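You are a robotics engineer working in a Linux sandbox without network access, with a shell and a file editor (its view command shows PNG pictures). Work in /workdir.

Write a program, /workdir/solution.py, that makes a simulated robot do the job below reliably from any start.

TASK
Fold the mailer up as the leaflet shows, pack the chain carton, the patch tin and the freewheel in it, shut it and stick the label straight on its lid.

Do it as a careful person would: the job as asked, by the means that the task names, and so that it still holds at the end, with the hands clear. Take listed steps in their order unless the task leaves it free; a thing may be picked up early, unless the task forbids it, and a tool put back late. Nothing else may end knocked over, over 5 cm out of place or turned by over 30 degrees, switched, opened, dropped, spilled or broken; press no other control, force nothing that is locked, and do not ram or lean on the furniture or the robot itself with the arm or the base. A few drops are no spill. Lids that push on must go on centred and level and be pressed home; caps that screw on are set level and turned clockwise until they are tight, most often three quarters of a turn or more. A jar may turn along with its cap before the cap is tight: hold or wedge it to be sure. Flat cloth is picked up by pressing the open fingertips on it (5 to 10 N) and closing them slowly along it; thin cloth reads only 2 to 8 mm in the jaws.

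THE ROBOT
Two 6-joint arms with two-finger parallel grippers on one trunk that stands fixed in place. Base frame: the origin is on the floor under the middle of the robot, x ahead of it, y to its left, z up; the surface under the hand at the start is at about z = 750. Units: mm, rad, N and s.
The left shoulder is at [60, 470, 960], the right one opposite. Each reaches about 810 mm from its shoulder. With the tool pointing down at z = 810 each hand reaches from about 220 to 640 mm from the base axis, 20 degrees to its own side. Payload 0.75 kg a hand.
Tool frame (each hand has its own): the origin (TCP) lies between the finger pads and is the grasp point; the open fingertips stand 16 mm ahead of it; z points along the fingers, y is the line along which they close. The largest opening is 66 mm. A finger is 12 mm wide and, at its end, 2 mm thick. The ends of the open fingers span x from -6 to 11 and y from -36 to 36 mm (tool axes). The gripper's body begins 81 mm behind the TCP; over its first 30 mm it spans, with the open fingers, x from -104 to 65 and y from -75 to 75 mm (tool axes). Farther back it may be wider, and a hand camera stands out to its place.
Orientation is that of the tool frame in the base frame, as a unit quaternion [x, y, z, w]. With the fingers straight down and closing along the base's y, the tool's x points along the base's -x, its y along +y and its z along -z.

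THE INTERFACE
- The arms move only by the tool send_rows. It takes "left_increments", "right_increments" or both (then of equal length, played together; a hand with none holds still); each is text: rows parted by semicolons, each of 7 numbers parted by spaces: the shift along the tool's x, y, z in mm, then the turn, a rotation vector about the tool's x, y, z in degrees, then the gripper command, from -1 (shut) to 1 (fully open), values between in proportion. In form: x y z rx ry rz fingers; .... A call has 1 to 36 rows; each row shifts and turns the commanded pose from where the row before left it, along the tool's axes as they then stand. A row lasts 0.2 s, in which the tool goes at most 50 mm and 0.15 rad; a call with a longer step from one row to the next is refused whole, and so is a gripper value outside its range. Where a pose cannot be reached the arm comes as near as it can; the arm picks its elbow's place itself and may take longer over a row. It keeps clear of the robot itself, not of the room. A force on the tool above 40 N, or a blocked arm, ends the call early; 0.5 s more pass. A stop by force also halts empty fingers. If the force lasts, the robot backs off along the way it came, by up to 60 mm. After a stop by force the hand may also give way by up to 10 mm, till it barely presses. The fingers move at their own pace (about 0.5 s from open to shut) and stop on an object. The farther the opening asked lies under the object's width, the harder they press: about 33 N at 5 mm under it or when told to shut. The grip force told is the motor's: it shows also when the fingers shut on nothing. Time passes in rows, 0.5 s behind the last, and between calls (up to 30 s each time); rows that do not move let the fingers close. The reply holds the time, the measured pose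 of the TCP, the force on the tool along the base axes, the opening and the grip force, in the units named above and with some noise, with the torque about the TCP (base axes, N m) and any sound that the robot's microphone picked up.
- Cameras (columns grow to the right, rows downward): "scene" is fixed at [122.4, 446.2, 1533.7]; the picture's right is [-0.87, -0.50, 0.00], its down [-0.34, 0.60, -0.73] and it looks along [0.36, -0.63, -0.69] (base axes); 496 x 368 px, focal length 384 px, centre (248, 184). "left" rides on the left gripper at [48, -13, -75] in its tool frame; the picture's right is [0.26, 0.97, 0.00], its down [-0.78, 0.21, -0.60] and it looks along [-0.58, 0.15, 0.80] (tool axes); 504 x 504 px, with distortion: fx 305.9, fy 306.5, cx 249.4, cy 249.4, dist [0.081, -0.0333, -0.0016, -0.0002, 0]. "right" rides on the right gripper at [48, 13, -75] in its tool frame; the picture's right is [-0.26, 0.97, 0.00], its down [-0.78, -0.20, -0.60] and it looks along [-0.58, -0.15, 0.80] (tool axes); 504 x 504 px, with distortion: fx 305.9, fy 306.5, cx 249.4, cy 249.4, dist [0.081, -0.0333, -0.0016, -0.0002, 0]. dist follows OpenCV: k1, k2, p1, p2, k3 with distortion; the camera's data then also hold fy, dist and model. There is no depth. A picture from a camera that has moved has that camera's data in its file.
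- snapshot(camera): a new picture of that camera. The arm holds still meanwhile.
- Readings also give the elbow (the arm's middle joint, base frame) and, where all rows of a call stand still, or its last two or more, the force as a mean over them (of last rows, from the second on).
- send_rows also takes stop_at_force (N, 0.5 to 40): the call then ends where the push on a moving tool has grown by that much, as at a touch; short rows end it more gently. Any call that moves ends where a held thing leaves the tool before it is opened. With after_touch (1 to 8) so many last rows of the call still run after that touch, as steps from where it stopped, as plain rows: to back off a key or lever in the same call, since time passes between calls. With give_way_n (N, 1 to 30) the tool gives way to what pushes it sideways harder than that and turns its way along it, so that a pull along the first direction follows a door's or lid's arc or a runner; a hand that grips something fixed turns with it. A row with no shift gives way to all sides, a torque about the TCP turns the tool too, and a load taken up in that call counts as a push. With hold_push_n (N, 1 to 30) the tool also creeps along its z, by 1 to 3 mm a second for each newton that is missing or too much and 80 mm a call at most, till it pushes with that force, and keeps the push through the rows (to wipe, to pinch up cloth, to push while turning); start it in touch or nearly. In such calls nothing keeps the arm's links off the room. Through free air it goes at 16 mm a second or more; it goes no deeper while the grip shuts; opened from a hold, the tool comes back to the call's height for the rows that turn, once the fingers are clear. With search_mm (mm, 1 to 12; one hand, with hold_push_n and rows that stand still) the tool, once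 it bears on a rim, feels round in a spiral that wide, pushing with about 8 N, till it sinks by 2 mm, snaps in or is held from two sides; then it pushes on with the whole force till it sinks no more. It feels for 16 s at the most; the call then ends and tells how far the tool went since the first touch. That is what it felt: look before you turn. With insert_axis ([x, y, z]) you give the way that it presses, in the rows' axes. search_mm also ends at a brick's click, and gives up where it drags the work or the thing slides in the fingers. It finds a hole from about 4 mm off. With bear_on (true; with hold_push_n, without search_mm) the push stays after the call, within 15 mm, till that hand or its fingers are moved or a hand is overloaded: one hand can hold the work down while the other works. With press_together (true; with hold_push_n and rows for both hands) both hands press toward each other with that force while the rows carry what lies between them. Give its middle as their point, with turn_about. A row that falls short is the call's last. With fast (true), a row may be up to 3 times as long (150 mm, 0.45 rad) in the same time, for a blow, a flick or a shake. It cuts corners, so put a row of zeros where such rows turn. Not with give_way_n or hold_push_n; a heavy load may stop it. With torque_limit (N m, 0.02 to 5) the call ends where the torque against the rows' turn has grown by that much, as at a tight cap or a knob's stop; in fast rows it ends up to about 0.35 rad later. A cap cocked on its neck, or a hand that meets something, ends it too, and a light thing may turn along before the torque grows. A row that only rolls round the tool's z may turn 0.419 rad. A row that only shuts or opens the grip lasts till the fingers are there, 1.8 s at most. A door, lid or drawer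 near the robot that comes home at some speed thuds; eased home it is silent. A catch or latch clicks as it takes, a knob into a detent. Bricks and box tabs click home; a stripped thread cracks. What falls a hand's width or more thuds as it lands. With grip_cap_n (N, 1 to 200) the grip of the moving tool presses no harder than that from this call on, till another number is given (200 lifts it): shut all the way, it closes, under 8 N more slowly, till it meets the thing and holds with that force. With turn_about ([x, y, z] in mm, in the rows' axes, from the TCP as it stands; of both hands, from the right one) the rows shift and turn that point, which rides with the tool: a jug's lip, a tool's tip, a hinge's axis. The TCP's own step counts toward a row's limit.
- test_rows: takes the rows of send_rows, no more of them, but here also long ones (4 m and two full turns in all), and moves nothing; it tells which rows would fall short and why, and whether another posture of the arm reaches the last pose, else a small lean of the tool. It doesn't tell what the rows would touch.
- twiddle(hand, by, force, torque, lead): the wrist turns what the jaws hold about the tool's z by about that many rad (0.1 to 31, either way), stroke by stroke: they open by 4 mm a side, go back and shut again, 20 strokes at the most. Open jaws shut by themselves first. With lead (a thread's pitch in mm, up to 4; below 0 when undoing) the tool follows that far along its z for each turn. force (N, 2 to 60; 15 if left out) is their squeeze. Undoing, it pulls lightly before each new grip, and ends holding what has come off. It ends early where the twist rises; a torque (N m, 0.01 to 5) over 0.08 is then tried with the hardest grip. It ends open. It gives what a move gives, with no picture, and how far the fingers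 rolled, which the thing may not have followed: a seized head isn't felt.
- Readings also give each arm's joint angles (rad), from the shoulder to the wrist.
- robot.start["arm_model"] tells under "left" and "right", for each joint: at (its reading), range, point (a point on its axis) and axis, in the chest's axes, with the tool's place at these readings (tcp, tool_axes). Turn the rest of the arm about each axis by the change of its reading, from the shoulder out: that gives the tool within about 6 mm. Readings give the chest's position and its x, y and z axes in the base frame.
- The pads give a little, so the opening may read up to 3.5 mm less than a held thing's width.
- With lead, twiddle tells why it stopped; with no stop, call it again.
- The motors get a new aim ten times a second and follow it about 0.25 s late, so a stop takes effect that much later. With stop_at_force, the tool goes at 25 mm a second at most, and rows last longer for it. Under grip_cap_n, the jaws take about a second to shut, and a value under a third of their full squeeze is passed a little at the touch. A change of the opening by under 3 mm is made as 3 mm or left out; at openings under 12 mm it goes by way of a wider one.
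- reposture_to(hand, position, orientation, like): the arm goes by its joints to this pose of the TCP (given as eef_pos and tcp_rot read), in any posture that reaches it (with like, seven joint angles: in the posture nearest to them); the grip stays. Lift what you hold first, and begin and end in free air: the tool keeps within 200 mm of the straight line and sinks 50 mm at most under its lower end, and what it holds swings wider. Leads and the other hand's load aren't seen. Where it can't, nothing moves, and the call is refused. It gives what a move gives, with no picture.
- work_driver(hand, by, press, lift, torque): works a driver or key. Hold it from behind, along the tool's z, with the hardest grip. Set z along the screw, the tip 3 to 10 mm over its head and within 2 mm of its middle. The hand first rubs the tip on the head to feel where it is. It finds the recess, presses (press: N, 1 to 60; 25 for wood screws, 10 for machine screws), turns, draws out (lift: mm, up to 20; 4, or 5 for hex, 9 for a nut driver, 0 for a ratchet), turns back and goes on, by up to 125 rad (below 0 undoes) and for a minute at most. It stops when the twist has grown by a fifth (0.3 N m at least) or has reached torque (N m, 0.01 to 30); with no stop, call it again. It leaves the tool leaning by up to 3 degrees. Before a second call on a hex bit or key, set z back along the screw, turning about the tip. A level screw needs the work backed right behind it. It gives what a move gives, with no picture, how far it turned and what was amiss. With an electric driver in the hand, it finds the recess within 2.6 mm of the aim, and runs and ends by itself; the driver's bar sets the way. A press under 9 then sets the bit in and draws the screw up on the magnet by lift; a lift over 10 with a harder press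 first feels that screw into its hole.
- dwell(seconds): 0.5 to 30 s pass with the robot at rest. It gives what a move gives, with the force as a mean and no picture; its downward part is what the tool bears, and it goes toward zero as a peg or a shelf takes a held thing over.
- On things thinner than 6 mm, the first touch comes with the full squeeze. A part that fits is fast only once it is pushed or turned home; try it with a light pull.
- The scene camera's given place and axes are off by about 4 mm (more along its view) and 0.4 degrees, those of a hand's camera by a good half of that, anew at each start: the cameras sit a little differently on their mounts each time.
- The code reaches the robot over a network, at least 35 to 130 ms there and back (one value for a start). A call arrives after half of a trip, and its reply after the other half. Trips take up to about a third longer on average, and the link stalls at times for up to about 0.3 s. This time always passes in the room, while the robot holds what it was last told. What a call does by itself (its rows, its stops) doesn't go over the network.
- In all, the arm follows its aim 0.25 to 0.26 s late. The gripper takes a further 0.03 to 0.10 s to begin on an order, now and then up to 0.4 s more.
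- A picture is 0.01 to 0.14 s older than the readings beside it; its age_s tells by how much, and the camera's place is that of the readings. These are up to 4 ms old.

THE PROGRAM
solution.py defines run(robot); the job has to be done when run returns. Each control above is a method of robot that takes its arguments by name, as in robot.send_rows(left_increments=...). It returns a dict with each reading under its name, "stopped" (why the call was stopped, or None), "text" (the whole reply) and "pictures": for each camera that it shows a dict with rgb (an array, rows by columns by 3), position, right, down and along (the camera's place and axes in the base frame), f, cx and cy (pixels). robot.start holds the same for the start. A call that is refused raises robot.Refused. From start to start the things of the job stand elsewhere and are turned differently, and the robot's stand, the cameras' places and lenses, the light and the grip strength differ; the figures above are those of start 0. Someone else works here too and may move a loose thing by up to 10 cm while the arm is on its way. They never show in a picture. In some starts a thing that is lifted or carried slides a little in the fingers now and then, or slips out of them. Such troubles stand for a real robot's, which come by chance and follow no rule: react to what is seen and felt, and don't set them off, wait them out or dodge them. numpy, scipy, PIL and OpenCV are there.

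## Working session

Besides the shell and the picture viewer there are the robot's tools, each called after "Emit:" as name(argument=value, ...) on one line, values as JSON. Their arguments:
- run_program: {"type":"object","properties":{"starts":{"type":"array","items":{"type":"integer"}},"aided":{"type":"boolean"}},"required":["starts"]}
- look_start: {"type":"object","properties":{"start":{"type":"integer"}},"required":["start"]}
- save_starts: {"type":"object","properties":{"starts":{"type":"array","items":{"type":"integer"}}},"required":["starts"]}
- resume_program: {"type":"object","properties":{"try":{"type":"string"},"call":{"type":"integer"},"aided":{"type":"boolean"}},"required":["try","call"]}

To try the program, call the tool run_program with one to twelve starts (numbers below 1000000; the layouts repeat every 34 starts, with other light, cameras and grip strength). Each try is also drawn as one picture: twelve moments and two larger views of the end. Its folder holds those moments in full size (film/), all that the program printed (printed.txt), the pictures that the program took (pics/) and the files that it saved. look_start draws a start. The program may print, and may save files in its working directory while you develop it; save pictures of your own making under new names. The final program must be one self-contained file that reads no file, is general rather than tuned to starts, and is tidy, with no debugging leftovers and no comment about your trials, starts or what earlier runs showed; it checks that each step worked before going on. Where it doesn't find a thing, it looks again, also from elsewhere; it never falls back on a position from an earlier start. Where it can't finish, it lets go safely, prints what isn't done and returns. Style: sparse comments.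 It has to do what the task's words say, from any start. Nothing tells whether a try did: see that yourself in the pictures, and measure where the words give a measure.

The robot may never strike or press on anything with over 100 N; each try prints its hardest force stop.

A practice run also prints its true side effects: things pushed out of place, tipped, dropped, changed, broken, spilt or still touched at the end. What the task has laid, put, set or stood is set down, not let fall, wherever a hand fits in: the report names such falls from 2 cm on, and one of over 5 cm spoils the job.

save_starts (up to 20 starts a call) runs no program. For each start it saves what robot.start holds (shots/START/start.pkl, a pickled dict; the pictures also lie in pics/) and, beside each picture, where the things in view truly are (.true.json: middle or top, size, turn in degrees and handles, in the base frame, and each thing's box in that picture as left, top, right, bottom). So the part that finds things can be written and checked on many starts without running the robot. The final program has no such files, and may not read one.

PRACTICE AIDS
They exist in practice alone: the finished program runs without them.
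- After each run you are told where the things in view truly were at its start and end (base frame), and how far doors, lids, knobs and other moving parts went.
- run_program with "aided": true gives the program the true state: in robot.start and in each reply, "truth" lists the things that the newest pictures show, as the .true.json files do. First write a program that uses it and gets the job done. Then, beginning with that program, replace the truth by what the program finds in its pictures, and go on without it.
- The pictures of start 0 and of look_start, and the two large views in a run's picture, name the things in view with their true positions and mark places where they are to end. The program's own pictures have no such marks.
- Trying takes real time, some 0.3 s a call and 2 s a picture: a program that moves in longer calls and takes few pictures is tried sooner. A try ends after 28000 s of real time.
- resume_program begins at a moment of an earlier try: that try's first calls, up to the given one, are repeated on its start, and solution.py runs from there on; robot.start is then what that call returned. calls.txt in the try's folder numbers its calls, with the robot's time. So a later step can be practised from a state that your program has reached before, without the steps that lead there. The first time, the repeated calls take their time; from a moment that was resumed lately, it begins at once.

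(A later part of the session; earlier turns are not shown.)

```bash
cd /workdir; cat src/f_fold.py
```

```text
HAND = {-1: 'left', 1: 'right'}
FRONT, BACK = -1, 1
PARK = .35, 0, 1.7, 0, 1.45, .35
FIRST_VIEWS = {
    'left': ((.79, .12, 1.96, .93, 1.02, .01), (.78, .78, .78, .32, 1.78, -.96), (1.14, .32, 1.78, -1.17, .69, -.86), (1.14, .51, 1.28, .17, 1.23, 1.03)),
    'right': ((.03, -.11, 2.16, .83, 1.47, .01), (1.17, .47, 1.31, -.73, 1.7, -.91), (1.18, .59, .99, 0, 1.37, 1.77), (.05, 0, 2.17, 1.24, .71, 1.88))}
CLOSE_VIEWS = ((.15, .33, 2.05, 1.28, .89, 2.06), (.81, .79, .95, .11, 1.36, 2.78), (1.43, .33, 1.72, -.66, .69, 2.82),
               (1.42, .43, 1.68, -.86, 1.61, -.43), (.55, .63, 1.69, 1.15, 1.1, -.43))
STAND_BY, SECOND_VIEW = (.28, .24, 1.89, .67, 1.34, -1.15), (.59, -.12, 1.96, .72, 1.21, 0)


class Folder(Bot):
    """Strokes on the mailer. Side s is 1 for the right and -1 for the left; u counts outwards on that side."""

    def __init__(self, robot):
        super().__init__(robot)
        self.box, self.folds = None, dict.fromkeys(PANELS, 0.0)
        self.squeezed, self.rolled = {1: False, -1: False}, {1: False, -1: False}

    def at(self, s, u, v, z):
        return self.box((s * u, v, z))

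    def towards(self, s, u, v, z):
        return self.box.R @ vec(s * u, v, z)

    def tool(self, s, out, back, roll):
        """Fingers down and closing along u, rolled about the vertical, the wrist leaning outwards and backwards."""
        return self.box.R @ expm(np.radians(vec(-back, s * out, 0))) @ rot(EZ, s * roll) @ frame(-EZ, -EX)

    def finger(self, s, u, v, z, R, opening, which=1):
        """The hand's pose that puts the tip of its outer (1) or inner (-1) finger at a point."""
        across = R[:, 1] * np.sign(R[:, 1] @ self.towards(s, which, 0, 0))
        return self.at(s, u, v, z) - across * opening / 2, R, opening

    def do(self, s, way, speed=5, rest=0, cap=None):
        self.move(speed, rest=rest, options=cap and {'grip_cap_n': cap}, **{HAND[s]: way})

    def reach(self, s, pose, height, avoid=None):
        self.hop(height, avoid, **{HAND[s]: pose})

    def stand_by(self, *sides, height=150):
        self.hop(height, **{HAND[s]: (*self.arms[HAND[s]].true(vec(*STAND_BY))[:2], 66) for s in sides})

    def sense(self, *sides, height=150, loose=()):
        """Look where the mailer is and how far its loose parts stand up. What is unexpected gets a look from elsewhere."""
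        loose = [*loose] + [name for name, is_loose in (
            ('back', self.folds['back'] and not self.rolled[1]), ('lid', self.folds['back']),
            ('flap', self.folds['back'] and self.folds['lid'] < 80)) if is_loose]
        self.stand_by(*sides, height=height)
        views = [self.look(HAND[s]) for s in sides]
        place, folds, score = track(views, self.box, self.folds, loose, 12)
        if score < .14 or any(abs(folds[name] - self.folds[name]) > 12 for name in loose):
            self.swing(**{HAND[s]: [SECOND_VIEW] for s in sides})
            views += [self.look(HAND[s]) for s in sides]
            self.swing(**{HAND[s]: [STAND_BY] for s in sides})
            place, folds, score = track(views, self.box, self.folds, loose, 12)
        if score < .14:
            place, folds, score = max((place, folds, score), track(views, self.box, self.folds, loose, 114), key=lambda fit: fit[2])
        self.score, self.views = score, len(views)
        if score < .09:
            raise Failed('the mailer is not to be seen')
        self.box, self.folds = place, folds
        return views

    def check(self, name, least, *sides, height=150, also=()):
        views = self.sense(*sides, height=height, loose=(name, *also))
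        if self.folds[name] < least:
            raise Failed('the %s has sprung back' % name)
        return views

    def pinches(self, s):
        return 1.2 < self.arms[HAND[s]].width < 14

    def check_pinch(self, s):
        if not self.pinches(s):
            raise Failed('the card is not between the fingers')

    def leaning(self, s, p):
        """Fingers pointing away from the shoulder as far as it takes to reach a point on the table."""
        out = (p - self.arms[HAND[s]].points[0]) * [1, 1, 0]
        tilt = np.interp(np.linalg.norm(out), (540, 620, 700, 750), (12, 28, 47, 58))
        return frame(unit(out) * sind(tilt) - EZ * cosd(tilt), np.cross(EZ, out))

    def from_shoulder(self, s, p):
        return np.linalg.norm(p[..., :2] - self.arms[HAND[s]].points[0, :2], axis=-1)

    def hold(self, s, u, v, lean, z=5, push=15):
        """Press the card to the table with the shut fingers."""
        p, arm = self.at(s, u, v, z), self.arms[HAND[s]]
        distance = np.linalg.norm(arm.aim[0] - p)
        if distance > 8 or not arm.push.any():
            self.reach(s, (p + 12 * EZ, self.tool(s, *lean), 0), 25 if distance < 90 else 150 if self.folds['right outer'] else 110)
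            self.do(s, [(p,), (None, None, None, -push * EZ)], 8)

    def pry(self, s, u, v, radius, lift, roll, lean):
        """Lift an edge off the table: the outer finger closes on it with a light, steady push and rises."""
        def pose(z, out=0):
            R = self.tool(s, 8.5 + lean * max(z, 0) / lift, 0, roll)
            return self.finger(s, u + out - radius + np.sqrt(radius ** 2 - z ** 2), v, z + level, R, 58)[:2]

        arm, inwards, level = self.arms[HAND[s]], self.towards(s, -1, 0, 0), 0
        self.do(s, [(*pose(8, 8), 58, 0 * EZ), pose(-1, 8), (None, None, None, -4 * EZ)], 6)
        level = max(arm.pose[0][2] - arm.aim[0][2] - 3, 0)
        self.do(s, [(*pose(-1), 0, 4 * inwards - 3 * EZ)], 3, rest=4, cap=4)
        self.note('closed')
        self.do(s, [(None, None, None, 4 * inwards)] + [pose(z) for z in (0, 1, 2, 3, 4, 5.5, 7, 9, *range(11, lift + 1, 3))], 5)
        self.note('pried')

    def stand_up(self, s, u, v, radius, lift, roll, grip):
        """Stand a flat panel upright by its outer edge and pinch it."""
        def beside(z):
            return self.finger(s, u + 8, v, z, self.tool(s, 8.5, 0, roll), 58)

        self.reach(s, beside(12), 80)
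        self.pry(s, u, v, radius, lift, roll, 0)
        for attempt in range(3):
            self.do(s, [(*beside(lift - 3), 0 * EZ)], 8)
            self.pry(s, u, v, radius, lift, roll, 9)
            self.do(s, [(*self.finger(s, u - .58 * radius, v, lift, self.tool(s, 16, 0, roll), 40)[:2], None, 0 * EZ), grip], 4, rest=4)
            self.note('stood')
            if self.arms[HAND[s]].width < 25:
                self.do(s, [(None, None, 9), (None,), (None, None, 0)], rest=4, cap=200)
                if self.arms[HAND[s]].width > 1.2:
                    return
            self.do(s, [(self.at(s, u - 25, v, 75), None, 58), beside(70)], 15)
        raise Failed('the card does not come up')

    def stand_ear(self, s, end, lean):
        R = self.tool(s, 0, lean, 180)
        grip, ear = self.on_ear(s, end, 0, 90, R), self.folds[HAND[s] + (' back ear' if end == BACK else ' front ear')]
        if ear < 55:
            return self.stand_up(s, 142.5, end * 84, 52, 23, 165, grip)
        p = self.on_ear(s, end, 0, ear, R)[0]
        self.reach(s, (p + 45 * EZ, R, 50), 90)
        self.do(s, [(p,), (*grip, 0)], 8, rest=4)
        self.check_pinch(s)

    def fold_back_ear(self, s):
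        self.hold(-s, 0, 82, (30, 13, -115))
        self.stand_ear(s, BACK, 0)
        self.hold(-s, 47, 20, (32, -1, -119))
        tips = (93, 32, 2), (80, 30, 5), (66, 22, 8), (57, 14, 8), (54, 8, 8)
        way = [self.finger(s, u, 84, z, self.tool(s, out, 0, 180), 36) for u, z, out in tips]
        self.do(s, way + [(None, None, None, -6 * EZ)], 7)
        self.wait(6)
        self.note('pressed')
        self.do(s, [(*way[3], 0 * EZ), way[2], way[1], self.finger(s, 110, 84, 45, self.tool(s, 0, 0, 180), 66)], 15)
        self.folds[HAND[s] + ' back ear'] = 102
        self.check(HAND[s] + ' back ear', 82, 1, -1, height=100)

    def on_ear(self, s, end, wall, ear, R, r=26, l=41):
        """The hand's place for a pinch r from the wall's crease and l from the ear's."""
        n = l * sind(ear)
        p = self.at(s, 90 + l * cosd(ear), end * (56.5 + r * cosd(wall) - n * sind(wall)), 1.3 + r * sind(wall) + n * cosd(wall))
        return p + 5 * R[:, 2], R

    def raise_front(self):
        """Swing the front wall up by its pinched ear, which a downward push holds past halfway, and open the ear again."""
        self.hold(1, 20, -76, (35, 12, -112))
        self.stand_ear(-1, FRONT, -20)
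        self.hold(1, 30, -25, (35, 10, -125))
        way = []
        for wall in range(10, 91, 10):
            R = self.tool(-1, 0, np.interp(wall, (0, 45, 60, 90), (-20, 25, 25, 0)), 180)
            up, inwards = np.interp(wall, (10, 25, 40, 60, 90), (2, 1, -2, -8, -10)), np.interp(wall, (10, 40, 60, 90), (1, 4, 3, 0))
            way.append((*self.on_ear(-1, FRONT, wall, 90, R), 0, self.towards(-1, 0, inwards, up)))
        self.do(-1, way, 5)
        self.note('raise')
        self.do(-1, [(*self.on_ear(-1, FRONT, 90, ear, self.tool(-1, 0, 0, ear + 90)), 0, -9 * max(sind(ear), 0) * EZ)
                     for ear in range(75, -46, -15)], 8)
        self.wait(2)
        self.do(-1, [(None, None, 50)], rest=2)
        self.folds.update({'front': 50, 'left front ear': -8})
        self.check('front', 33, 1, -1, height=120, also=['left front ear'])

    def overfold_front(self):
        """Card springs back, so the wall is held well past upright for a while."""
        def pose(wall, off=0):
            if wall < 90:
                v, z = -63 * cosd(wall) - np.interp(wall, (55, 90), (20, 3)), 63 * sind(wall) - 26
            else:
                v, z = -43 * cosd(wall) - 3 * sind(wall), 1.3 + 43 * sind(wall) - 3 * cosd(wall)
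            return self.at(-1, -9, v - 56.5 - off, z), self.tool(-1, *(np.interp(wall, (60, 97), x) for x in ((23, 31), (19, 12), (5, -89)))), 0

        self.hold(1, 55, 26, (25, 0, -85))
        start = np.clip(self.folds['front'], 48, 70)
        self.reach(-1, pose(start, 16), 100)
        self.do(-1, [(*pose(a), self.towards(-1, 0, sind(a), cosd(a)) * a / 30) for a in np.linspace(start, 156, 13)], 6)
        self.wait(15)
        self.note('over')
        self.do(-1, [(*pose(a), 0 * EZ) for a in (139, 122, 105, 97)] + [(pose(70)[0],)], 10)
        self.folds.update({'front': 90, 'left front ear': -12, 'right front ear': -24})
        self.check('front', 80, 1, -1, height=120, also=['left front ear', 'right front ear'])

    def fold_front_ear(self, s):
        name = HAND[s] + ' front ear'
        self.hold(-s, 66, 23, (31, 7, -82))
        poses = [self.on_ear(s, FRONT, 89, ear, self.tool(s, 0, 0, max(ear, -12) - 90), 38, 38) for ear in np.linspace(self.folds[name], 163, 12)]
        self.reach(s, (*poses[0], 46), 90)
        self.do(s, [(None, None, 0)], rest=4)
        self.check_pinch(s)
        self.do(s, poses[1:], 8)
        self.wait(10)
        self.note('ear over')
        self.do(s, [self.on_ear(s, FRONT, 89, ear, self.tool(s, 0, 0, ear - 90), 38, 38) for ear in (148, 133, 118, 104)] + [(None, None, 36)], 12, rest=1)
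        self.folds[name] = 92
        self.check(name, 72, 1, -1, height=120, also=['front', HAND[-s] + ' front ear'])

    def about_back(self, pose, angle):
        crease, Q = self.at(1, 0, 56.5, 1.3), rot(self.box.R[:, 0], angle)
        return crease + Q @ (pose[0] - crease), Q @ pose[1]

    def raise_back(self):
        """Turn the back wall up by its left ear. The wrist has room for some 45 degrees at a time, so it takes new grips.
        Gives the pose that holds the wall firmly upright."""
        wall = min(self.folds['back'], 85)
        for i, (ear, r) in enumerate(((76, 39), (76, 37), (88, 33))[np.searchsorted((12, 22), wall):]):
            R = rot(self.towards(-1, 0, -1, 0), 90 - ear) @ self.tool(-1, 0, min(15 + wall, 60), 180)
            p, R = grip = self.about_back((self.on_ear(-1, BACK, 0, ear, R, r, 39)[0], R), wall)
            p, turn = p + self.towards(-1, -1, 0, 0) * 39 * sind(self.folds['left back ear'] - ear) / 2, min(47, 87 - wall)
            if not i:
                self.reach(-1, (p - 25 * R[:, 2], R, 44), 80 + wall)
            self.do(-1, [(p, R, 44, 0 * EZ), (*grip, 0)], 8, rest=4)
            self.note('pinched')
            self.check_pinch(-1)
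            self.do(-1, [(*self.about_back(grip, a), 0, -3 * EZ) for a in np.linspace(0, turn, 7)[1:]], 5, rest=1)
            self.note('turned')
            if ear < 80:
                self.wait(8)
                self.do(-1, [(*self.about_back(grip, 35), 0, 0 * EZ), (None, None, 44)], 8, rest=2)
                wall = self.folds['back'] = (wall + 34) / 2
                self.folds['left back ear'] = 84
                self.note('free')
        R = self.about_back(grip, min(turn, np.interp(self.box.origin[0], (325, 350), (34, 47))))[1]
        self.do(-1, [(self.about_back(grip, 91 - wall)[0], R, None, -16 * EZ)], 4, rest=2)
        self.note('stop')
        firm = (*self.arms['left'].aim, None, -18 * EZ)
        self.do(-1, [(*self.about_back(self.arms['left'].pose, -5), None, -8 * EZ)], rest=2)
        self.folds['back'] = 86
        self.note('eased')
        return firm

    def lift_side(self, s):
        """Kink a side so that its edge stays off the table, then get a finger under it and swing it up."""
        def tip(angle, r, out, back=0):
            return self.finger(s, 93.3 + r * cosd(angle), -15, r * sind(angle), self.tool(s, out, back, 0), 58)

        outer, top, inner = (HAND[s] + ' ' + name for name in ('outer', 'top', 'inner'))
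        if self.rolled[-s]:
            self.steady_by_side(-s)
        else:
            self.hold(-s, 66, 23, (31, 7, -82))
        self.reach(s, tip(5, 139, 8.5), 80 + 2 * self.folds[outer])
        if self.folds[outer] + self.folds[inner] < 9:
            self.pry(s, 224.3, -15, 66, 44, 0, 0)
            self.do(s, [(*tip(17, 136, 10), 0 * EZ)], 7, cap=200)
        self.do(s, [tip(6, 138, 24), tip(1.2, 134, 30)], 7)
        self.note('side')
        self.do(s, [tip(*x) for x in ((1.2, 125, 30), (4, 122, 30), (11, 121, 30), (25, 121, 32), (45, 121, 32), (60, 119, 32))], 5)
        self.note('swung')
        way = [tip(*x) for x in ((47, 92, 32, -5), (38, 70, 32, -5), (40, 57, 32, -8), (60, 58, 30, -12), (80, 58, 22, -21), (99, 58, 16, -24))]
        self.do(s, way, 5)
        self.note('side')
        self.wait(4)
        self.do(s, way[-2:-4:-1] + [tip(48, 85, 32, -5), tip(42, 145, 34), (self.at(s, 195, -20, 150), None, 66)], 12)
        self.folds.update({outer: 48, top: 3, inner: 5})
        self.check(outer, 34, *[s] if self.rolled[-s] else [s, -s])

    def inner_finger(self, s, tips):
        return [self.finger(s, u, -2, z, self.tool(s, out, -12, 180), w, -1) for u, z, out, w in tips]

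    def upright_side(self, s):
        way = self.inner_finger(s, [(u, z, 10, 56) for u, z in ((218, 50), (194, 70), (168, 93), (141, 106), (116, 104), (104, 90))])
        self.reach(s, way[0], 150)
        self.do(s, way[1:], 7)
        self.note('upright')

    def curl_side(self, s, angles):
        """Bend the wall's top over, pushing close to its crease, or the weaker crease beyond would give instead."""
        way = [(*self.inner_finger(s, [(93.3 - 11 * sind(a), 64.3 + 11 * cosd(a), 12, 56)])[0], self.towards(s, -cosd(a), 0, -sind(a)) * 7)
               for a in angles]
        self.do(s, way, 3)
        self.note('curl')

    def regain_side(self, s):
        """A rolled wall that was let go springs half open: push it upright and bring the inner finger down on it."""
        way = [self.finger(s, u, -2, z, self.tool(s, out, -12, 170), w) for u, z, out, w in (
            (150, 44, 22, 64), (134, 40, 22, 62), (120, 46, 22, 54), (106, 51, 22, 48), (94, 52, 20, 42), (94, 52, 8, 40), (95, 42, 4, 40))]
        self.reach(s, way[0], 150)
        self.do(s, way[1:], 4)
        self.note('regained')

    def roll_side(self, s):
        way = self.inner_finger(s, [(71, 52, 10, 56), (63, 40, 6, 54), (62, 28, 3, 50), (66, 18, 0, 40)])
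        self.do(s, [(*way[0], -4 * EZ), (*way[1], 0 * EZ)][self.squeezed[s]:], 4)
        self.wait(6)
        self.note('curl')
        self.do(s, way[2:], 6)
        self.do(s, [(self.at(s, u, -4, z), None, w) for u, z, w in ((84, 17, 30), (85, 18, 22), (87, 19, 14))], 1.2, rest=2)
        self.squeezed[s] = True
        self.folds.update({HAND[s] + ' outer': 90, HAND[s] + ' top': 72, HAND[s] + ' inner': 108, HAND[s] + ' front ear': 90, HAND[s] + ' back ear': 90})
        self.note('squeezed')

    def pinch_foot(self, s, z):
        """The inner wall's tabs slide along the floor only while the fingers don't bear down on it."""
        arm = self.arms[HAND[s]]
        slack = max(arm.width - 12, 0)
        self.do(s, [(self.at(s, 88 - slack / 2, -4, z + 6), None, 24 + slack, 0 * EZ), (None,), (self.at(s, 88 - slack / 2, -4, z),),
                    (self.at(s, 88, -4, z), None, 0)], rest=5, cap=200)
        self.note('low')
        for lift in (3, 6, 9):
            if arm.width > 12:
                self.do(s, [(self.at(s, 88, -4, z + lift),)], rest=2)
                self.note('low')

    def click_tabs(self, s):
        """Pinch the rolled wall's foot over the slots, stroke it down with a light grip, and press it home from above."""
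        for grip in (15, 20, 12, 17):
            self.pinch_foot(s, 14)
            self.pinch_foot(s, 10)
            if not self.pinches(s):
                return self.do(s, [(None, None, 50), (None,), (self.at(s, 80, -4, 100),)], 12)
            self.do(s, [(None, None, 15), (None,), (self.at(s, 88, -4, 36),)], rest=1)
            self.do(s, [(None, None, 0)], rest=7, cap=grip)
            with suppress(Failed):
                self.do(s, [(self.at(s, 88, -4, 18), None, None, -20 * EZ)], 2, rest=1)
            self.note('push')
            if self.locked(s):
                break
        self.do(s, [(None, None, None, 0 * EZ), (None, None, 24), (None,), (self.at(s, 89, -4, 80),), (None, None, 0), (None,), (None,)], 12, cap=200)
        self.do(s, [(self.at(s, 88, -4, 68),)], 4)
        with suppress(Failed):
            self.do(s, [(None, None, None, -31 * EZ)], rest=3)
        self.note('push')
        self.do(s, [(None, None, None, 0 * EZ), (self.at(s, 89, -4, 80),), (None, None, 24), (None,)], 12)

    def lock_side(self, s):
        for attempt in range(3):
            if self.squeezed[s]:
                self.regain_side(s)
            self.roll_side(s)
            self.click_tabs(s)
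            if self.locked(s):
                return
        raise Failed('the tabs do not click')

    def locked(self, s):
        """Two clicks tell that both tabs of a side are home."""
        if self.clicks > 1:
            self.rolled[s] = True
            self.folds.update({'front': 90, 'back': 90, HAND[s] + ' outer': 90, HAND[s] + ' top': 86, HAND[s] + ' inner': 94})
        return self.rolled[s]

    def hold_side(self, s, height=150, push=8):
        self.reach(s, (self.at(s, 90, -30, 80), self.tool(s, 0, -15, 180), 30), height)
        self.do(s, [(self.at(s, 90, -20, 38),), (None, None, 0), (None,), (None,), (None,), (None, None, None, -push * EZ)], 12)
        self.check_pinch(s)

    def steady_by_side(self, s):
        if self.arms[HAND[s]].opening:
            self.hold_side(s)
            self.sense(-s)

    def free_side(self, s):
        self.do(s, [(None, None, None, 0 * EZ), (None, None, 30), (None,), (self.at(s, 90, -32, 85),)], 12)

    def roll_right_side(self):
        """The back wall has to be held up till the rolled side locks its ear."""
        if self.locked(1):
            return
        held = self.folds['back'] < 50
        if held:
            self.hold(1, 45, 4, (15, -15, 177))
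        firm = self.raise_back()
        if held:
            self.do(1, [(None, None, None, 0 * EZ), (self.at(1, 52, 3, 50),), (self.at(1, 100, -16, 135),)], 15)
        self.check('back', 72, 1, also=['right outer'])
        if self.squeezed[1]:
            self.do(-1, [(*self.about_back(firm, -1), None, -15 * EZ)], rest=2)
        else:
            self.upright_side(1)
            self.do(-1, [firm], rest=2)
            self.curl_side(1, (-15, 15, 35, 55))
            self.do(-1, [(*self.about_back(firm, -2), None, -12 * EZ)], rest=1)
            self.curl_side(1, (75, 95))
        self.lock_side(1)
        self.hold_side(1, 80)
        self.do(-1, [(None, None, None, 0 * EZ), (None, None, 30)], rest=3)
        p, R = self.arms['left'].aim
        self.do(-1, [(p - 50 * R[:, 2],), (self.at(-1, 130, -25, 100),)], 15)
        self.sense(-1)

    def roll_left_side(self):
        if self.locked(-1):
            return
        self.steady_by_side(1)
        if not self.squeezed[-1]:
            self.upright_side(-1)
            self.curl_side(-1, (-15, 15, 35, 55, 75, 95))
        self.lock_side(-1)
        self.sense(-1)

    def wait(self, seconds):
        self.update(self.robot.dwell(seconds=seconds))

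    def note(self, tag):
        pass
```

```bash
cd /workdir; cat src/h_pack.py; cat dev/n4.sh; grep -h -E "astride|free|tuck|shut" runs/110_start130/notes.txt runs/110_start125/notes.txt runs/110_start122/notes.txt| cut -c1-200
```

```text
# size; place in the mailer as u, v, z and turn; the grip's offset, height, width and lean
Item = namedtuple('Item', 'size spot grip')
ITEMS = {
    'patch tin': Item((70, 40, 17), (-32, 4, 0, 90), (0, 2, 40, 12)),
    'freewheel': Item((68, 68, 17), (40, 4, 0, 90), (25, 2, 17, 17)),
    'chain carton': Item((100, 52, 18), (0, -2, 17, 0), (0, 4, 52, 18))}
ITEM_VIEWS = (.58, .18, 1.7, .63, .52, 2.74), (.78, .49, 1.06, .15, 1.89, .42), (.24, .12, 1.47, .46, 1.97, .35)
EASY_REACH = 545
BLANK_POINTS = np.vstack([MARKS, np.argwhere(PANEL_MAP[::20, ::20].T >= 0) * 20 - 310])


def footprint(name, place):
    half = np.array(ITEMS[name].size[:2]) / 2
    points = grid(*(np.linspace(-h, h, 9) for h in half)).reshape(-1, 2)
    if name == 'freewheel':
        points *= np.minimum(1, half[0] / (np.linalg.norm(points, axis=1, keepdims=True) + 1e-9))
    return place.flat(points, 0)


def course(start, end):
    return [Place(*xyt) for xyt in np.linspace(start.xyt, end.xyt, 6)]


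def clearance(name, place, obstacles):
    """How far a thing is from the nearest of some (points, margin)."""
    half, round_off = np.array(ITEMS[name].size[:2]) / 2, 34 * (name == 'freewheel')
    return min(np.linalg.norm(np.maximum(np.abs(place.local(points)[:, :2]) - half + round_off, 0), axis=1).min() - round_off - margin
               for points, margin in obstacles)


class Packer(Closer):
    def __init__(self, robot):
        super().__init__(robot)
        self.items, self.packed, self.carried, self.left_edge = {}, [], None, None

    def survey(self):
        """Find the things that still lie on the table."""
        self.stand_by(-1, height=190)
        views, wanted = [], [name for name in ITEMS if name not in self.packed]
        for q in ITEM_VIEWS + FIRST_VIEWS['left']:
            self.swing(left=[q])
            views.append(self.look('left'))
            if len(views) >= len(ITEM_VIEWS):
                found = {name: max((find_pattern(v, name, ITEMS[name].size[2], Place(440, 130, 0), 300) for v in views), key=lambda f: f[0])
                         for name in wanted}
                self.items = {name: place for name, (score, place) in found.items() if score > .7}
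                if len(self.items) == len(wanted):
                    break
        return views

    def need(self, names):
        if any(name not in self.items for name in names):
            self.survey()
        for name in names:
            if name not in self.items:
                raise Failed('the %s is not to be seen' % name)

    def obstacles(self):
        return np.vstack([outline_points(self.box, self.folds), TRUNK_EDGE])

    def neighbours(self, name, margin=22):
        return [(footprint(other, place), margin) for other, place in self.items.items() if other != name]

    def free_place(self, name, obstacles, on_the_way=None):
        """A place in easy reach and off the obstacles. With obstacles on the way, it is one that the thing can slide to."""
        now, places = self.items[name], []
        for x, y in grid(np.arange(300, 610, 8), np.arange(60, 380, 8)).reshape(-1, 2):
            out = vec(x, y) - self.arms['left'].points[0, :2]
            radial = np.arctan2(out[1], out[0])
            for yaw in now.xyt[2:] if on_the_way else (0, np.pi / 2, radial):
                place = Place(x, y, yaw)
                points = footprint(name, place)
                reach = EASY_REACH + 45 * (1 if name == 'freewheel' else max(np.cos(2 * (yaw - radial)), 0))
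                if np.linalg.norm(out) > reach or points[:, 0].min() < 275 or points[:, 1].max() > min(self.left_edge - 9, 320):
                    continue
                score = np.clip(clearance(name, place, obstacles), -8 if on_the_way else -99, 3) + points[:, 1].min() / 40 + x / 200
                places.append((score - np.linalg.norm(place.origin - now.origin) / (25 if on_the_way else 400), place))
        best = -np.inf, None
        for score, place in sorted(places, key=lambda x: -x[0]):
            if on_the_way and score > best[0]:
                score += 3 * min(0, *(clearance(name, at, on_the_way) for at in course(now, place)[1:]))
            if score > best[0] and any(self.grips(name, place, 0, flip) for flip in (1, -1)):
                best = score, place
        return best[1]

    def slide(self, name, goal):
        """Draw a thing nearer with the shut fingers on its top."""
        now = self.items[name]
        grip = unit(goal.origin - now.origin) * (17 if name == 'freewheel' else 8) + ITEMS[name].size[2] * EZ
        points, solid = np.linspace(now.origin, goal.origin, 5) + grip, self.obstacles()
        ways = [[(p, self.leaning(-1, p) @ rot(EZ, roll)) for p in points] for roll in (0, 45, -45, 90, -90)]
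        way = max(ways, key=lambda way: min(20, *(gap(p + z * EZ, R, solid) for p, R in way for z in (0, 40))))
        self.reach(-1, (points[0] + 25 * EZ, way[0][1], 0), 70, solid)
        self.do(-1, [way[0], (None, None, None, -7 * EZ)], 8)
        self.do(-1, way[1:], 10, rest=1)
        self.note('slid')
        self.do(-1, [(None, None, None, 0 * EZ), (points[-1] + 40 * EZ,)], 15)
        self.items[name] = goal

    def item_grip(self, name, place, flip, z=0):
        offset, height, _, lean = ITEMS[name].grip
        return place((0, offset, z + height)), place.R @ rot(EY, -lean) @ frame(-EZ, flip * EY)

    def grips(self, name, place, z, flip):
        """The turns of a thing's frame at which the hand can hold it in a place, each with the arm's posture."""
        arm, solid, found = self.arms['left'], self.obstacles(), []
        for turn in np.radians(np.arange(0, 360, 360 if z else 30 if name == 'freewheel' else 180)):
            p, R = self.item_grip(name, Place(*(place.xyt + [0, 0, turn])), flip, z)
            if min(gap(x, R, solid) for x in (p, p + 35 * EZ, p - 70 * R[:, 2])) > 12 and (p + OPEN_FINGERS @ R.T)[:, 0].min() > 184:
                q = [arm.posture(x, R) for x in (p, p + 100 * EZ, p - 70 * R[:, 2] + 50 * EZ)]
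                if all(x is not None for x in q):
                    found.append((turn, q[0]))
        return found

    def choose_grip(self, name, goal, z):
        """The turns of the thing's and the goal's frames, and the hand's way round, that take the least joint motion."""
        options = [(np.abs(q0 - q1).sum() + 3 * abs(q0[3]) + abs(q1[3]), a, b, flip) for flip in (1, -1)
                   for (a, q0), (b, q1) in product(self.grips(name, self.items[name], 0, flip), self.grips(name, goal, z, flip))]
        return min(options)[1:] if options else None

    def close_look(self, name, place):
        score, seen = find_pattern(self.look('left'), name, ITEMS[name].size[2], place, 30)
        change = (seen.xyt[2] - place.xyt[2] + np.pi / 2) % np.pi - np.pi / 2
        self.note('close %.2f %s' % (score, (seen.xyt - place.xyt) * [1, 1, 57.3]))
        if score < .6 or abs(change) > .3:
            raise Failed('the %s is no longer where it was' % name)
        return Place(*seen.xyt[:2], place.xyt[2] + change)

    def take(self, name, turn, flip):
        """Pick a thing up after two close looks."""
        width, place = ITEMS[name].grip[2], Place(*(self.items[name].xyt + [0, 0, turn]))
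        p, R = self.item_grip(name, place, flip)
        self.reach(-1, (p - 70 * R[:, 2], R, 66), 110, self.obstacles())
        place = self.close_look(name, place)
        p, R = self.item_grip(name, place, flip)
        self.go(15, left=[(p + 28 * EZ, R, 66)])
        if np.linalg.norm(self.close_look(name, place).origin - place.origin) > 6:
            raise Failed('the %s is no longer where it was' % name)
        self.do(-1, [(None, None, min(width + 20, 66)), (None,), (p + 6 * EZ,), (p,), (None, None, None, -3 * EZ), (None, None, 0, 0 * EZ)], 8, rest=5)
        self.note('gripped')
        if not self.holds(name) or self.arms['left'].width > width + 5:
            raise Failed('the %s is not in the fingers' % name)
        self.carried = name, p, R
        self.do(-1, [(p + 15 * EZ,)], 8, rest=2)
        self.check_grip(name)

    def holds(self, name):
        return self.arms['left'].width > ITEMS[name].grip[2] - 11

    def check_grip(self, name):
        if not self.holds(name):
            raise Failed('the %s has slipped out' % name)

    def put(self, name, p, rise, highest=99):
        """Lower a thing step by step till it rests, and let it go."""
        arm = self.arms['left']
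        for z in [*np.arange(arm.aim[0][2] - p[2] - 12, 4, -12), 0]:
            self.check_grip(name)
            self.do(-1, [(p + z * EZ,)], 8, rest=1)
            if arm.pose[0][2] - arm.aim[0][2] > 6:
                break
        if arm.pose[0][2] - p[2] > highest:
            raise Failed('the %s does not go in' % name)
        self.do(-1, [(p + z * EZ, None, None, -3 * EZ)], 8, rest=1)
        self.note('down %d' % z)
        self.check_grip(name)
        self.carried = None
        self.do(-1, [(None, None, ITEMS[name].grip[2] + 8, 0 * EZ), (None,), (None,), (p + max(rise, z + 20) * EZ,)], 15)

    def put_back(self):
        """Set what the left hand still carries down where it came from."""
        if self.carried and self.holds(self.carried[0]):
            name, p, R = self.carried
            if self.box.local(self.arms['left'].pose[0])[0] > -170:
                self.go(20, left=[(np.r_[self.arms['left'].pose[0][:2], TABLE + 95], None, 0, 0 * EZ), (self.at(-1, 190, -15, 90),)])
            self.reach(-1, (p + 40 * EZ, R, 0), 40, self.obstacles())
            self.put(name, p, 45)
        self.carried = None

    def park(self, name, goal):
        grip = self.choose_grip(name, goal, 0)
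        self.take(name, grip[0], grip[2])
        p, R = self.item_grip(name, Place(*(goal.xyt + [0, 0, grip[1]])), grip[2])
        self.reach(-1, (p + 42 * EZ, R, 0), 42, self.obstacles())
        self.put(name, p, 45)
        self.items[name] = goal

    def clear_table(self, spot):
        """Take the things out of the room that the folding needs."""
        flat = [(self.box.flat(BLANK_POINTS, 0), 6)]
        needed = flat + [(Place(*(self.box.xyt + spot.xyt) / 2).flat(BLANK_POINTS, 0), 6), (spot.flat(BLANK_POINTS, 0), 12),
                         (spot.flat(vec((-150, 84), (-150, -84), (-232, 0)), 0), 24)]
        for attempt in range(10):
            self.need(ITEMS)
            in_the_way = [name for name, place in self.items.items() if clearance(name, place, needed) < -4]
            if not in_the_way:
                return
            name = min(in_the_way, key=lambda n: self.from_shoulder(-1, self.items[n].origin))
            goal = self.free_place(name, needed + self.neighbours(name))
            if clearance(name, goal, needed + self.neighbours(name)) < -3:
                name = min((n for n in ITEMS if n != name), key=lambda n: footprint(n, self.items[n])[:, 1].min() + 999 * (n in in_the_way))
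                goal = self.free_place(name, needed + self.neighbours(name))
            if self.choose_grip(name, goal, 0):
                self.park(name, goal)
                if in_the_way != [name]:
                    continue
            else:
                self.slide(name, self.free_place(name, needed + self.neighbours(name), flat + self.neighbours(name, 8)))
            self.survey()
        raise Failed('the table is not cleared')

    def berth(self, name):
        u, v, _, turn = ITEMS[name].spot
        return Place(*self.box((u, v, 0))[:2], self.box.xyt[2] + np.radians(turn))

    def look_inside(self):
        """Count as packed what shows in the box, on its floor or on the other things."""
        self.reach(-1, (*self.aim_camera('left', self.at(-1, 65, -5, 20), -EZ, 230, self.towards(-1, 1, 0, 0)), 66), 190)
        view = self.look('left')
        for name, item in ITEMS.items():
            score, place = max((find_pattern(view, name, z + CARD + item.size[2], self.box, 60) for z in (0, 17, 34)), key=lambda f: f[0])
            self.note('inside %s %.2f %s' % (name, score, self.box.local(place.origin)))
            if score > .6 and abs(self.box.local(place.origin)[1]) < 40 and name not in self.packed:
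                self.packed.append(name)
        self.stand_by(-1, height=190)

    def draw_nearer(self, name):
        """Slide a thing to where the hand can take it. A neighbour that bars the way is set aside first."""
        box = [(outline_points(self.box, self.folds), 30)]
        goal = self.free_place(name, box + self.neighbours(name), box + self.neighbours(name, 4))
        way = [(footprint(name, at), 2) for at in course(self.items[name], goal)[1:]] + [(footprint(name, goal), 15)]
        for other in [n for n in self.items if n != name and clearance(n, self.items[n], way) < 0]:
            aside = self.free_place(other, box + self.neighbours(other) + [(points, 22) for points, _ in way])
            if self.choose_grip(other, aside, 0):
                self.park(other, aside)
        self.slide(name, goal)
        self.survey()

    def pack(self, name):
        """Carry a thing low to the box, lift it over the wall and set it down inside."""
        if name in self.packed:
            return
        z = ITEMS[name].spot[2] + CARD
        self.need([name])
        if not self.choose_grip(name, self.berth(name), z):
            self.draw_nearer(name)
            self.need([name])
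        grip = self.choose_grip(name, self.berth(name), z)
        if not grip:
            raise Failed('the %s is out of reach' % name)
        start, end, flip = grip
        self.take(name, start, flip)
        self.reach(-1, (self.at(-1, 235, -20, 40), self.item_grip(name, Place(*(self.berth(name).xyt + [0, 0, end])), flip)[1], 0), 40, self.obstacles())
        self.check_grip(name)
        self.sense(1)
        p, R = self.item_grip(name, Place(*(self.berth(name).xyt + [0, 0, end])), flip, z)
        self.go(20, left=[(self.at(-1, 190, -15, 85), R), (p + (85 - z) * EZ,)])
        self.note('over')
        self.put(name, p, 85 - z, 42 - z)
        self.packed.append(name)
        del self.items[name]
        self.do(-1, [(self.at(-1, 190, -30, 100),)], 25)
        self.sense(1, -1)
# n4.sh run: all notes, shortened
sed -E 's/  +/ /g; s/\[ /[/g; s/\. / /g; s/(FW|LBE|LFE|RBE|RFE|BW)[0-9]+ ?//g; s/stops so far.*//' /workdir/runs/$1*/notes.txt | cut -c1-150 | tail -n +${2:-1} | head -${3:-60}
29 survey {'patch': (316, 214, 15), 'freew': (411, 311, 0), 'chain': (519, 103, 10)}
62 survey {'patch': (600, 298, 0), 'freew': (410, 311, 0), 'chain': (514, 265, 90)}
228 free l [-99.5  68.3  50.2] e[-1.3 -0.   0.2] F[-8 -7  1] w44 [342 -31 751 y-90 t0] BW17 FW88 LBE82 LFE90 RBE102 RFE89 ROW48 
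232 free l [-99.2  50.9  48.6] e[-0.8 -0.2 -0.5] F[-8 -6  2] w44 [342 -31 751 y-89 t0] BW26 FW88 LBE82 LFE90 RBE102 RFE89 ROW48 
321 survey {'patch': (602, 298, 0), 'freew': (411, 311, 0), 'chain': (515, 265, 90)}
431 astride r [-11.7 -23.7 109.6] e[ 0.3  2.2 -0.5] F[-9  4 12] w52 [345 -34 751 y-90 t0] BW91 FW90 LFE90 LIW88 LLW96 LOW90 LWT92 L47 RIW92 RLW88 RWT87 TF100 
434 free l [-160.3  -47.8  108.8] e[ 1.8 -0.7 -2.3] F[ 3  5 -8] w9 [346 -34 751 y-91 t0] BW91 FW90 LFE90 LIW88 LLW96 LOW90 LWT92 L49 RIW92 RLW88 RWT87 TF99 
437 free l [-9.2 61.  46.8] e[ 2.8 -3.  -0.2] F[12 16 -4] w0 [346 -34 751 y-91 t0] BW91 FW90 LFE90 LIW88 LLW96 LOW90 LWT92 L49 RIW92 RLW88 RWT87 TF99 
438 tuck r [-14.4 -15.3 116.4] e[-2.4  3.3 11.5] F[-9  1  0] w37 [346 -34 751 y-90 t0] BW91 FW90 LFE90 LIW88 LLW96 LOW90 LWT92 L44 RIW92 RLW88 RWT87 TF122 
439 tuck r [-15.8 -22.8  93. ] e[-3.8  4.5 11.8] F[-4 -1  6] w37 [346 -34 751 y-90 t0] BW91 FW90 LFE90 LIW88 LLW96 LOW90 LWT92 L58 RIW92 RLW88 RWT87 TF127 
440 tuck r [-14.8 -41.9  85.9] e[-2.8  5.   8.9] F[ 8 -3  2] w60 [346 -34 751 y-90 t0] BW91 FW90 LFE90 LIW88 LLW96 LOW90 LWT92 L69 RIW92 RLW89 RWT87 TF71 
441 shut r [-14.7 -46.5  66.1] e[-2.7  2.3  4.8] F[ 3 -1 10] w60 [346 -34 751 y-90 t0] BW91 FW91 LFE90 LIW88 LLW96 LOW90 LWT92 L86 RFE90 RLW89 RWT87 TF55 
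!! 452 shut (): the lid has sprung back
!! 462 shut (): the card is not between the fingers
!! 472 shut (): the card is not between the fingers
!! 482 shut (): the card is not between the fingers
FAILED 482 the card is not between the fingers ['close', 'work', 'shut']
29 survey {'patch': (262, 146, 85), 'freew': (296, 235, 0), 'chain': (576, 91, 140)}
53 survey {'patch': (301, 248, 100), 'freew': (595, 286, 0), 'chain': (575, 91, 140)}
73 survey {'patch': (301, 248, 100), 'freew': (596, 286, 0), 'chain': (487, 294, 0)}
235 free l [-99.5  69.6  50.2] e[-1.2  1.3  0.1] F[-6 -5  2] w44 [343 -21 751 y-89 t0] BW18 FW88 LBE82 LFE91 RBE102 RFE91 ROW49 RWT3 
239 free l [-99.2  52.   48.2] e[-0.8  0.9 -0.9] F[-6 -6  2] w44 [343 -21 751 y-89 t0] BW26 FW88 LBE82 LFE91 RBE102 RFE91 ROW49 RWT3 
328 survey {'patch': (300, 247, 96), 'freew': (596, 286, 0), 'chain': (488, 293, 0)}
438 astride r [-10.1 -22.5 108.9] e[ 1.9  3.4 -1.2] F[-7  3 10] w52 [351 -22 751 y-89 t0] BW91 FW90 LFE90 LIW92 LLW97 LOW90 LWT87 L47 RIW87 RLW88 RWT92 TF101 
441 free l [-157.8  -45.4  109.7] e[ 0.6 -2.2 -2.3] F[ 3  4 -7] w10 [353 -22 751 y-91 t0] BW91 FW90 LFE90 LIW92 LLW97 LOW90 LWT87 L49 RIW87 RLW88 RWT92 TF100 
444 free l [-11.3  63.1  48.5] e[ 0.7 -0.9  1.5] F[10 14 -5] w0 [353 -22 751 y-91 t0] BW91 FW90 LFE90 LIW92 LLW97 LOW90 LWT87 L49 RIW87 RLW88 RWT92 TF100 
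445 tuck r [-13.3 -13.5 117.6] e[-1.3  5.1 12.7] F[-10   1   1] w38 [353 -22 751 y-90 t0] BW91 FW90 LFE90 LIW92 LLW95 LOW90 LWT87 L41 RIW87 RLW88 RWT92 TF121 
446 tuck r [-14.5 -20.8  92.8] e[-2.5  6.5 11.7] F[-1 -1  6] w38 [353 -22 751 y-90 t0] BW91 FW90 LFE90 LIW92 LLW95 LOW90 LWT87 L57 RIW87 RLW88 RWT92 TF127 
447 tuck r [-14.2 -39.9  86.3] e[-2.2  7.   9.3] F[ 9 -4  3] w60 [352 -22 751 y-90 t0] BW91 FW90 LFE90 LIW92 LLW95 LOW90 LWT87 L68 RIW87 RLW88 RWT92 TF71 
448 shut r [-13.6 -45.2  66.6] e[-1.7  3.6  5.3] F[-4  1  9] w60 [352 -23 751 y-90 t0] BW91 FW90 LFE90 LIW92 LLW95 LOW90 LWT87 L85 RFE90 RLW89 RWT92 TF59 
!! 459 shut (): the lid has sprung back
506 astride r [-10.7 -23.2 109.3] e[ 1.3  2.8 -0.8] F[-4  2  5] w51 [356 -17 751 y-91 t0] BW90 FW90 LFE90 LIW92 LLW98 LOW90 LWT87 L49 RIW88 RLW88 RWT92 TF98 
508 free l [-153.4  -46.2  106.1] e[ 2.8 -1.3 -1.4] F[ 3  2 -7] w10 [357 -18 751 y-92 t0] BW90 FW90 LFE90 LIW92 LLW98 LOW90 LWT87 L51 RIW88 RLW88 RWT92 TF94 
511 free l [-10.9  64.5  47.7] e[1.1 0.5 0.7] F[ 8 11 -4] w0 [357 -18 751 y-92 t0] BW91 FW90 LFE90 LIW92 LLW98 LOW90 LWT87 L52 RIW88 RLW88 RWT92 TF93 
512 tuck r [-12.2 -20.3 108.7] e[-0.2 -1.7  3.8] F[-11   1   1] w38 [357 -18 751 y-92 t0] BW91 FW90 LFE90 LIW92 LLW98 LOW90 LWT87 L53 RIW88 RLW88 RWT92 TF116 
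513 tuck r [-13.8 -29.   82.2] e[-1.8 -1.8  1. ] F[-3 -5  5] w38 [358 -17 751 y-92 t0] BW91 FW90 LFE90 LIW92 LLW98 LOW90 LWT87 L71 RFE90 RLW89 RWT92 TF116 
514 tuck r [-11.1 -44.3  77.2] e[0.9 2.5 0.2] F[11 -3  3] w60 [357 -17 751 y-92 t0] BW91 FW90 LFE90 LIW92 LLW98 LOW90 LWT87 L77 RFE90 RLW89 RWT92 TF100 
515 shut r [-10.2 -47.5  59.3] e[ 1.8  1.3 -2.1] F[-2  2 15] w60 [357 -17 751 y-92 t0] BW91 FW89 LFE90 LIW92 LLW98 LOW90 LWT87 L91 RFE90 RLW89 RWT92 TF88 
29 survey {'patch': (431, 149, 95), 'freew': (353, 252, 0), 'chain': (319, 130, 60)}
75 survey {'patch': (380, 299, 0), 'freew': (599, 284, 0), 'chain': (487, 292, 0)}
241 free l [-99.2  68.2  50.2] e[-0.9 -0.1  0.1] F[-7 -5  0] w44 [353 -31 751 y-90 t0] BW17 FW89 LBE82 LFE90 RBE102 RFE88 ROW48 RWT-18 
245 free l [-99.   51.5  48.5] e[-0.6  0.4 -0.6] F[-8 -6  1] w44 [354 -31 751 y-90 t0] BW26 FW89 LBE82 LFE90 RBE102 RFE88 ROW48 RWT-18 
337 survey {'patch': (380, 300, 0), 'freew': (600, 284, 0), 'chain': (487, 292, 0)}
447 astride r [-11.3 -24.2 110.2] e[0.7 1.7 0. ] F[-1  0  7] w51 [359 -36 751 y-92 t0] BW91 FW90 LFE90 LIW89 LLW93 LOW90 LWT90 L47 RLW88 RWT86 TF98 
449 free l [-158.8  -45.6  108.8] e[ 0.6  0.3 -1. ] F[ 2  5 -8] w10 [359 -36 751 y-93 t0] BW91 FW90 LFE90 LIW89 LLW93 LOW90 LWT90 L48 RLW88 TF96 
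452 free l [-9.4 63.7 47.8] e[ 2.6 -0.3  0.8] F[12 16 -4] w0 [359 -36 751 y-93 t0] BW91 FW90 LFE90 LIW89 LLW93 LOW90 LWT90 L50 RLW88 TF95 
453 tuck r [-12.3 -17.5 110.5] e[-0.3  1.2  5.6] F[-11   2   1] w38 [359 -36 751 y-93 t0] BW91 FW90 LFE90 LIW89 LLW93 LOW90 LWT90 L49 RLW88 TF122 
454 tuck r [-12.6 -24.8  86.3] e[-0.6  2.4  5.1] F[-2 -2  6] w38 [359 -36 751 y-93 t0] BW91 FW90 LFE90 LIW89 LLW93 LOW90 LWT90 L62 RLW88 TF124 
455 tuck r [-11.  -44.1  78.9] e[1.  2.8 1.8] F[ 8 -2  3] w60 [358 -36 751 y-93 t0] BW91 FW89 LFE90 LIW89 LLW93 LOW90 LWT90 L75 RLW89 RWT86 TF101 
456 shut r [ -9.6 -47.4  59. ] e[ 2.4  1.5 -2.3] F[-3  3 13] w60 [358 -36 751 y-93 t0] BW91 FW89 LFE90 LIW89 LLW93 LOW90 LWT90 L91 RFE90 RLW89 TF88 
```

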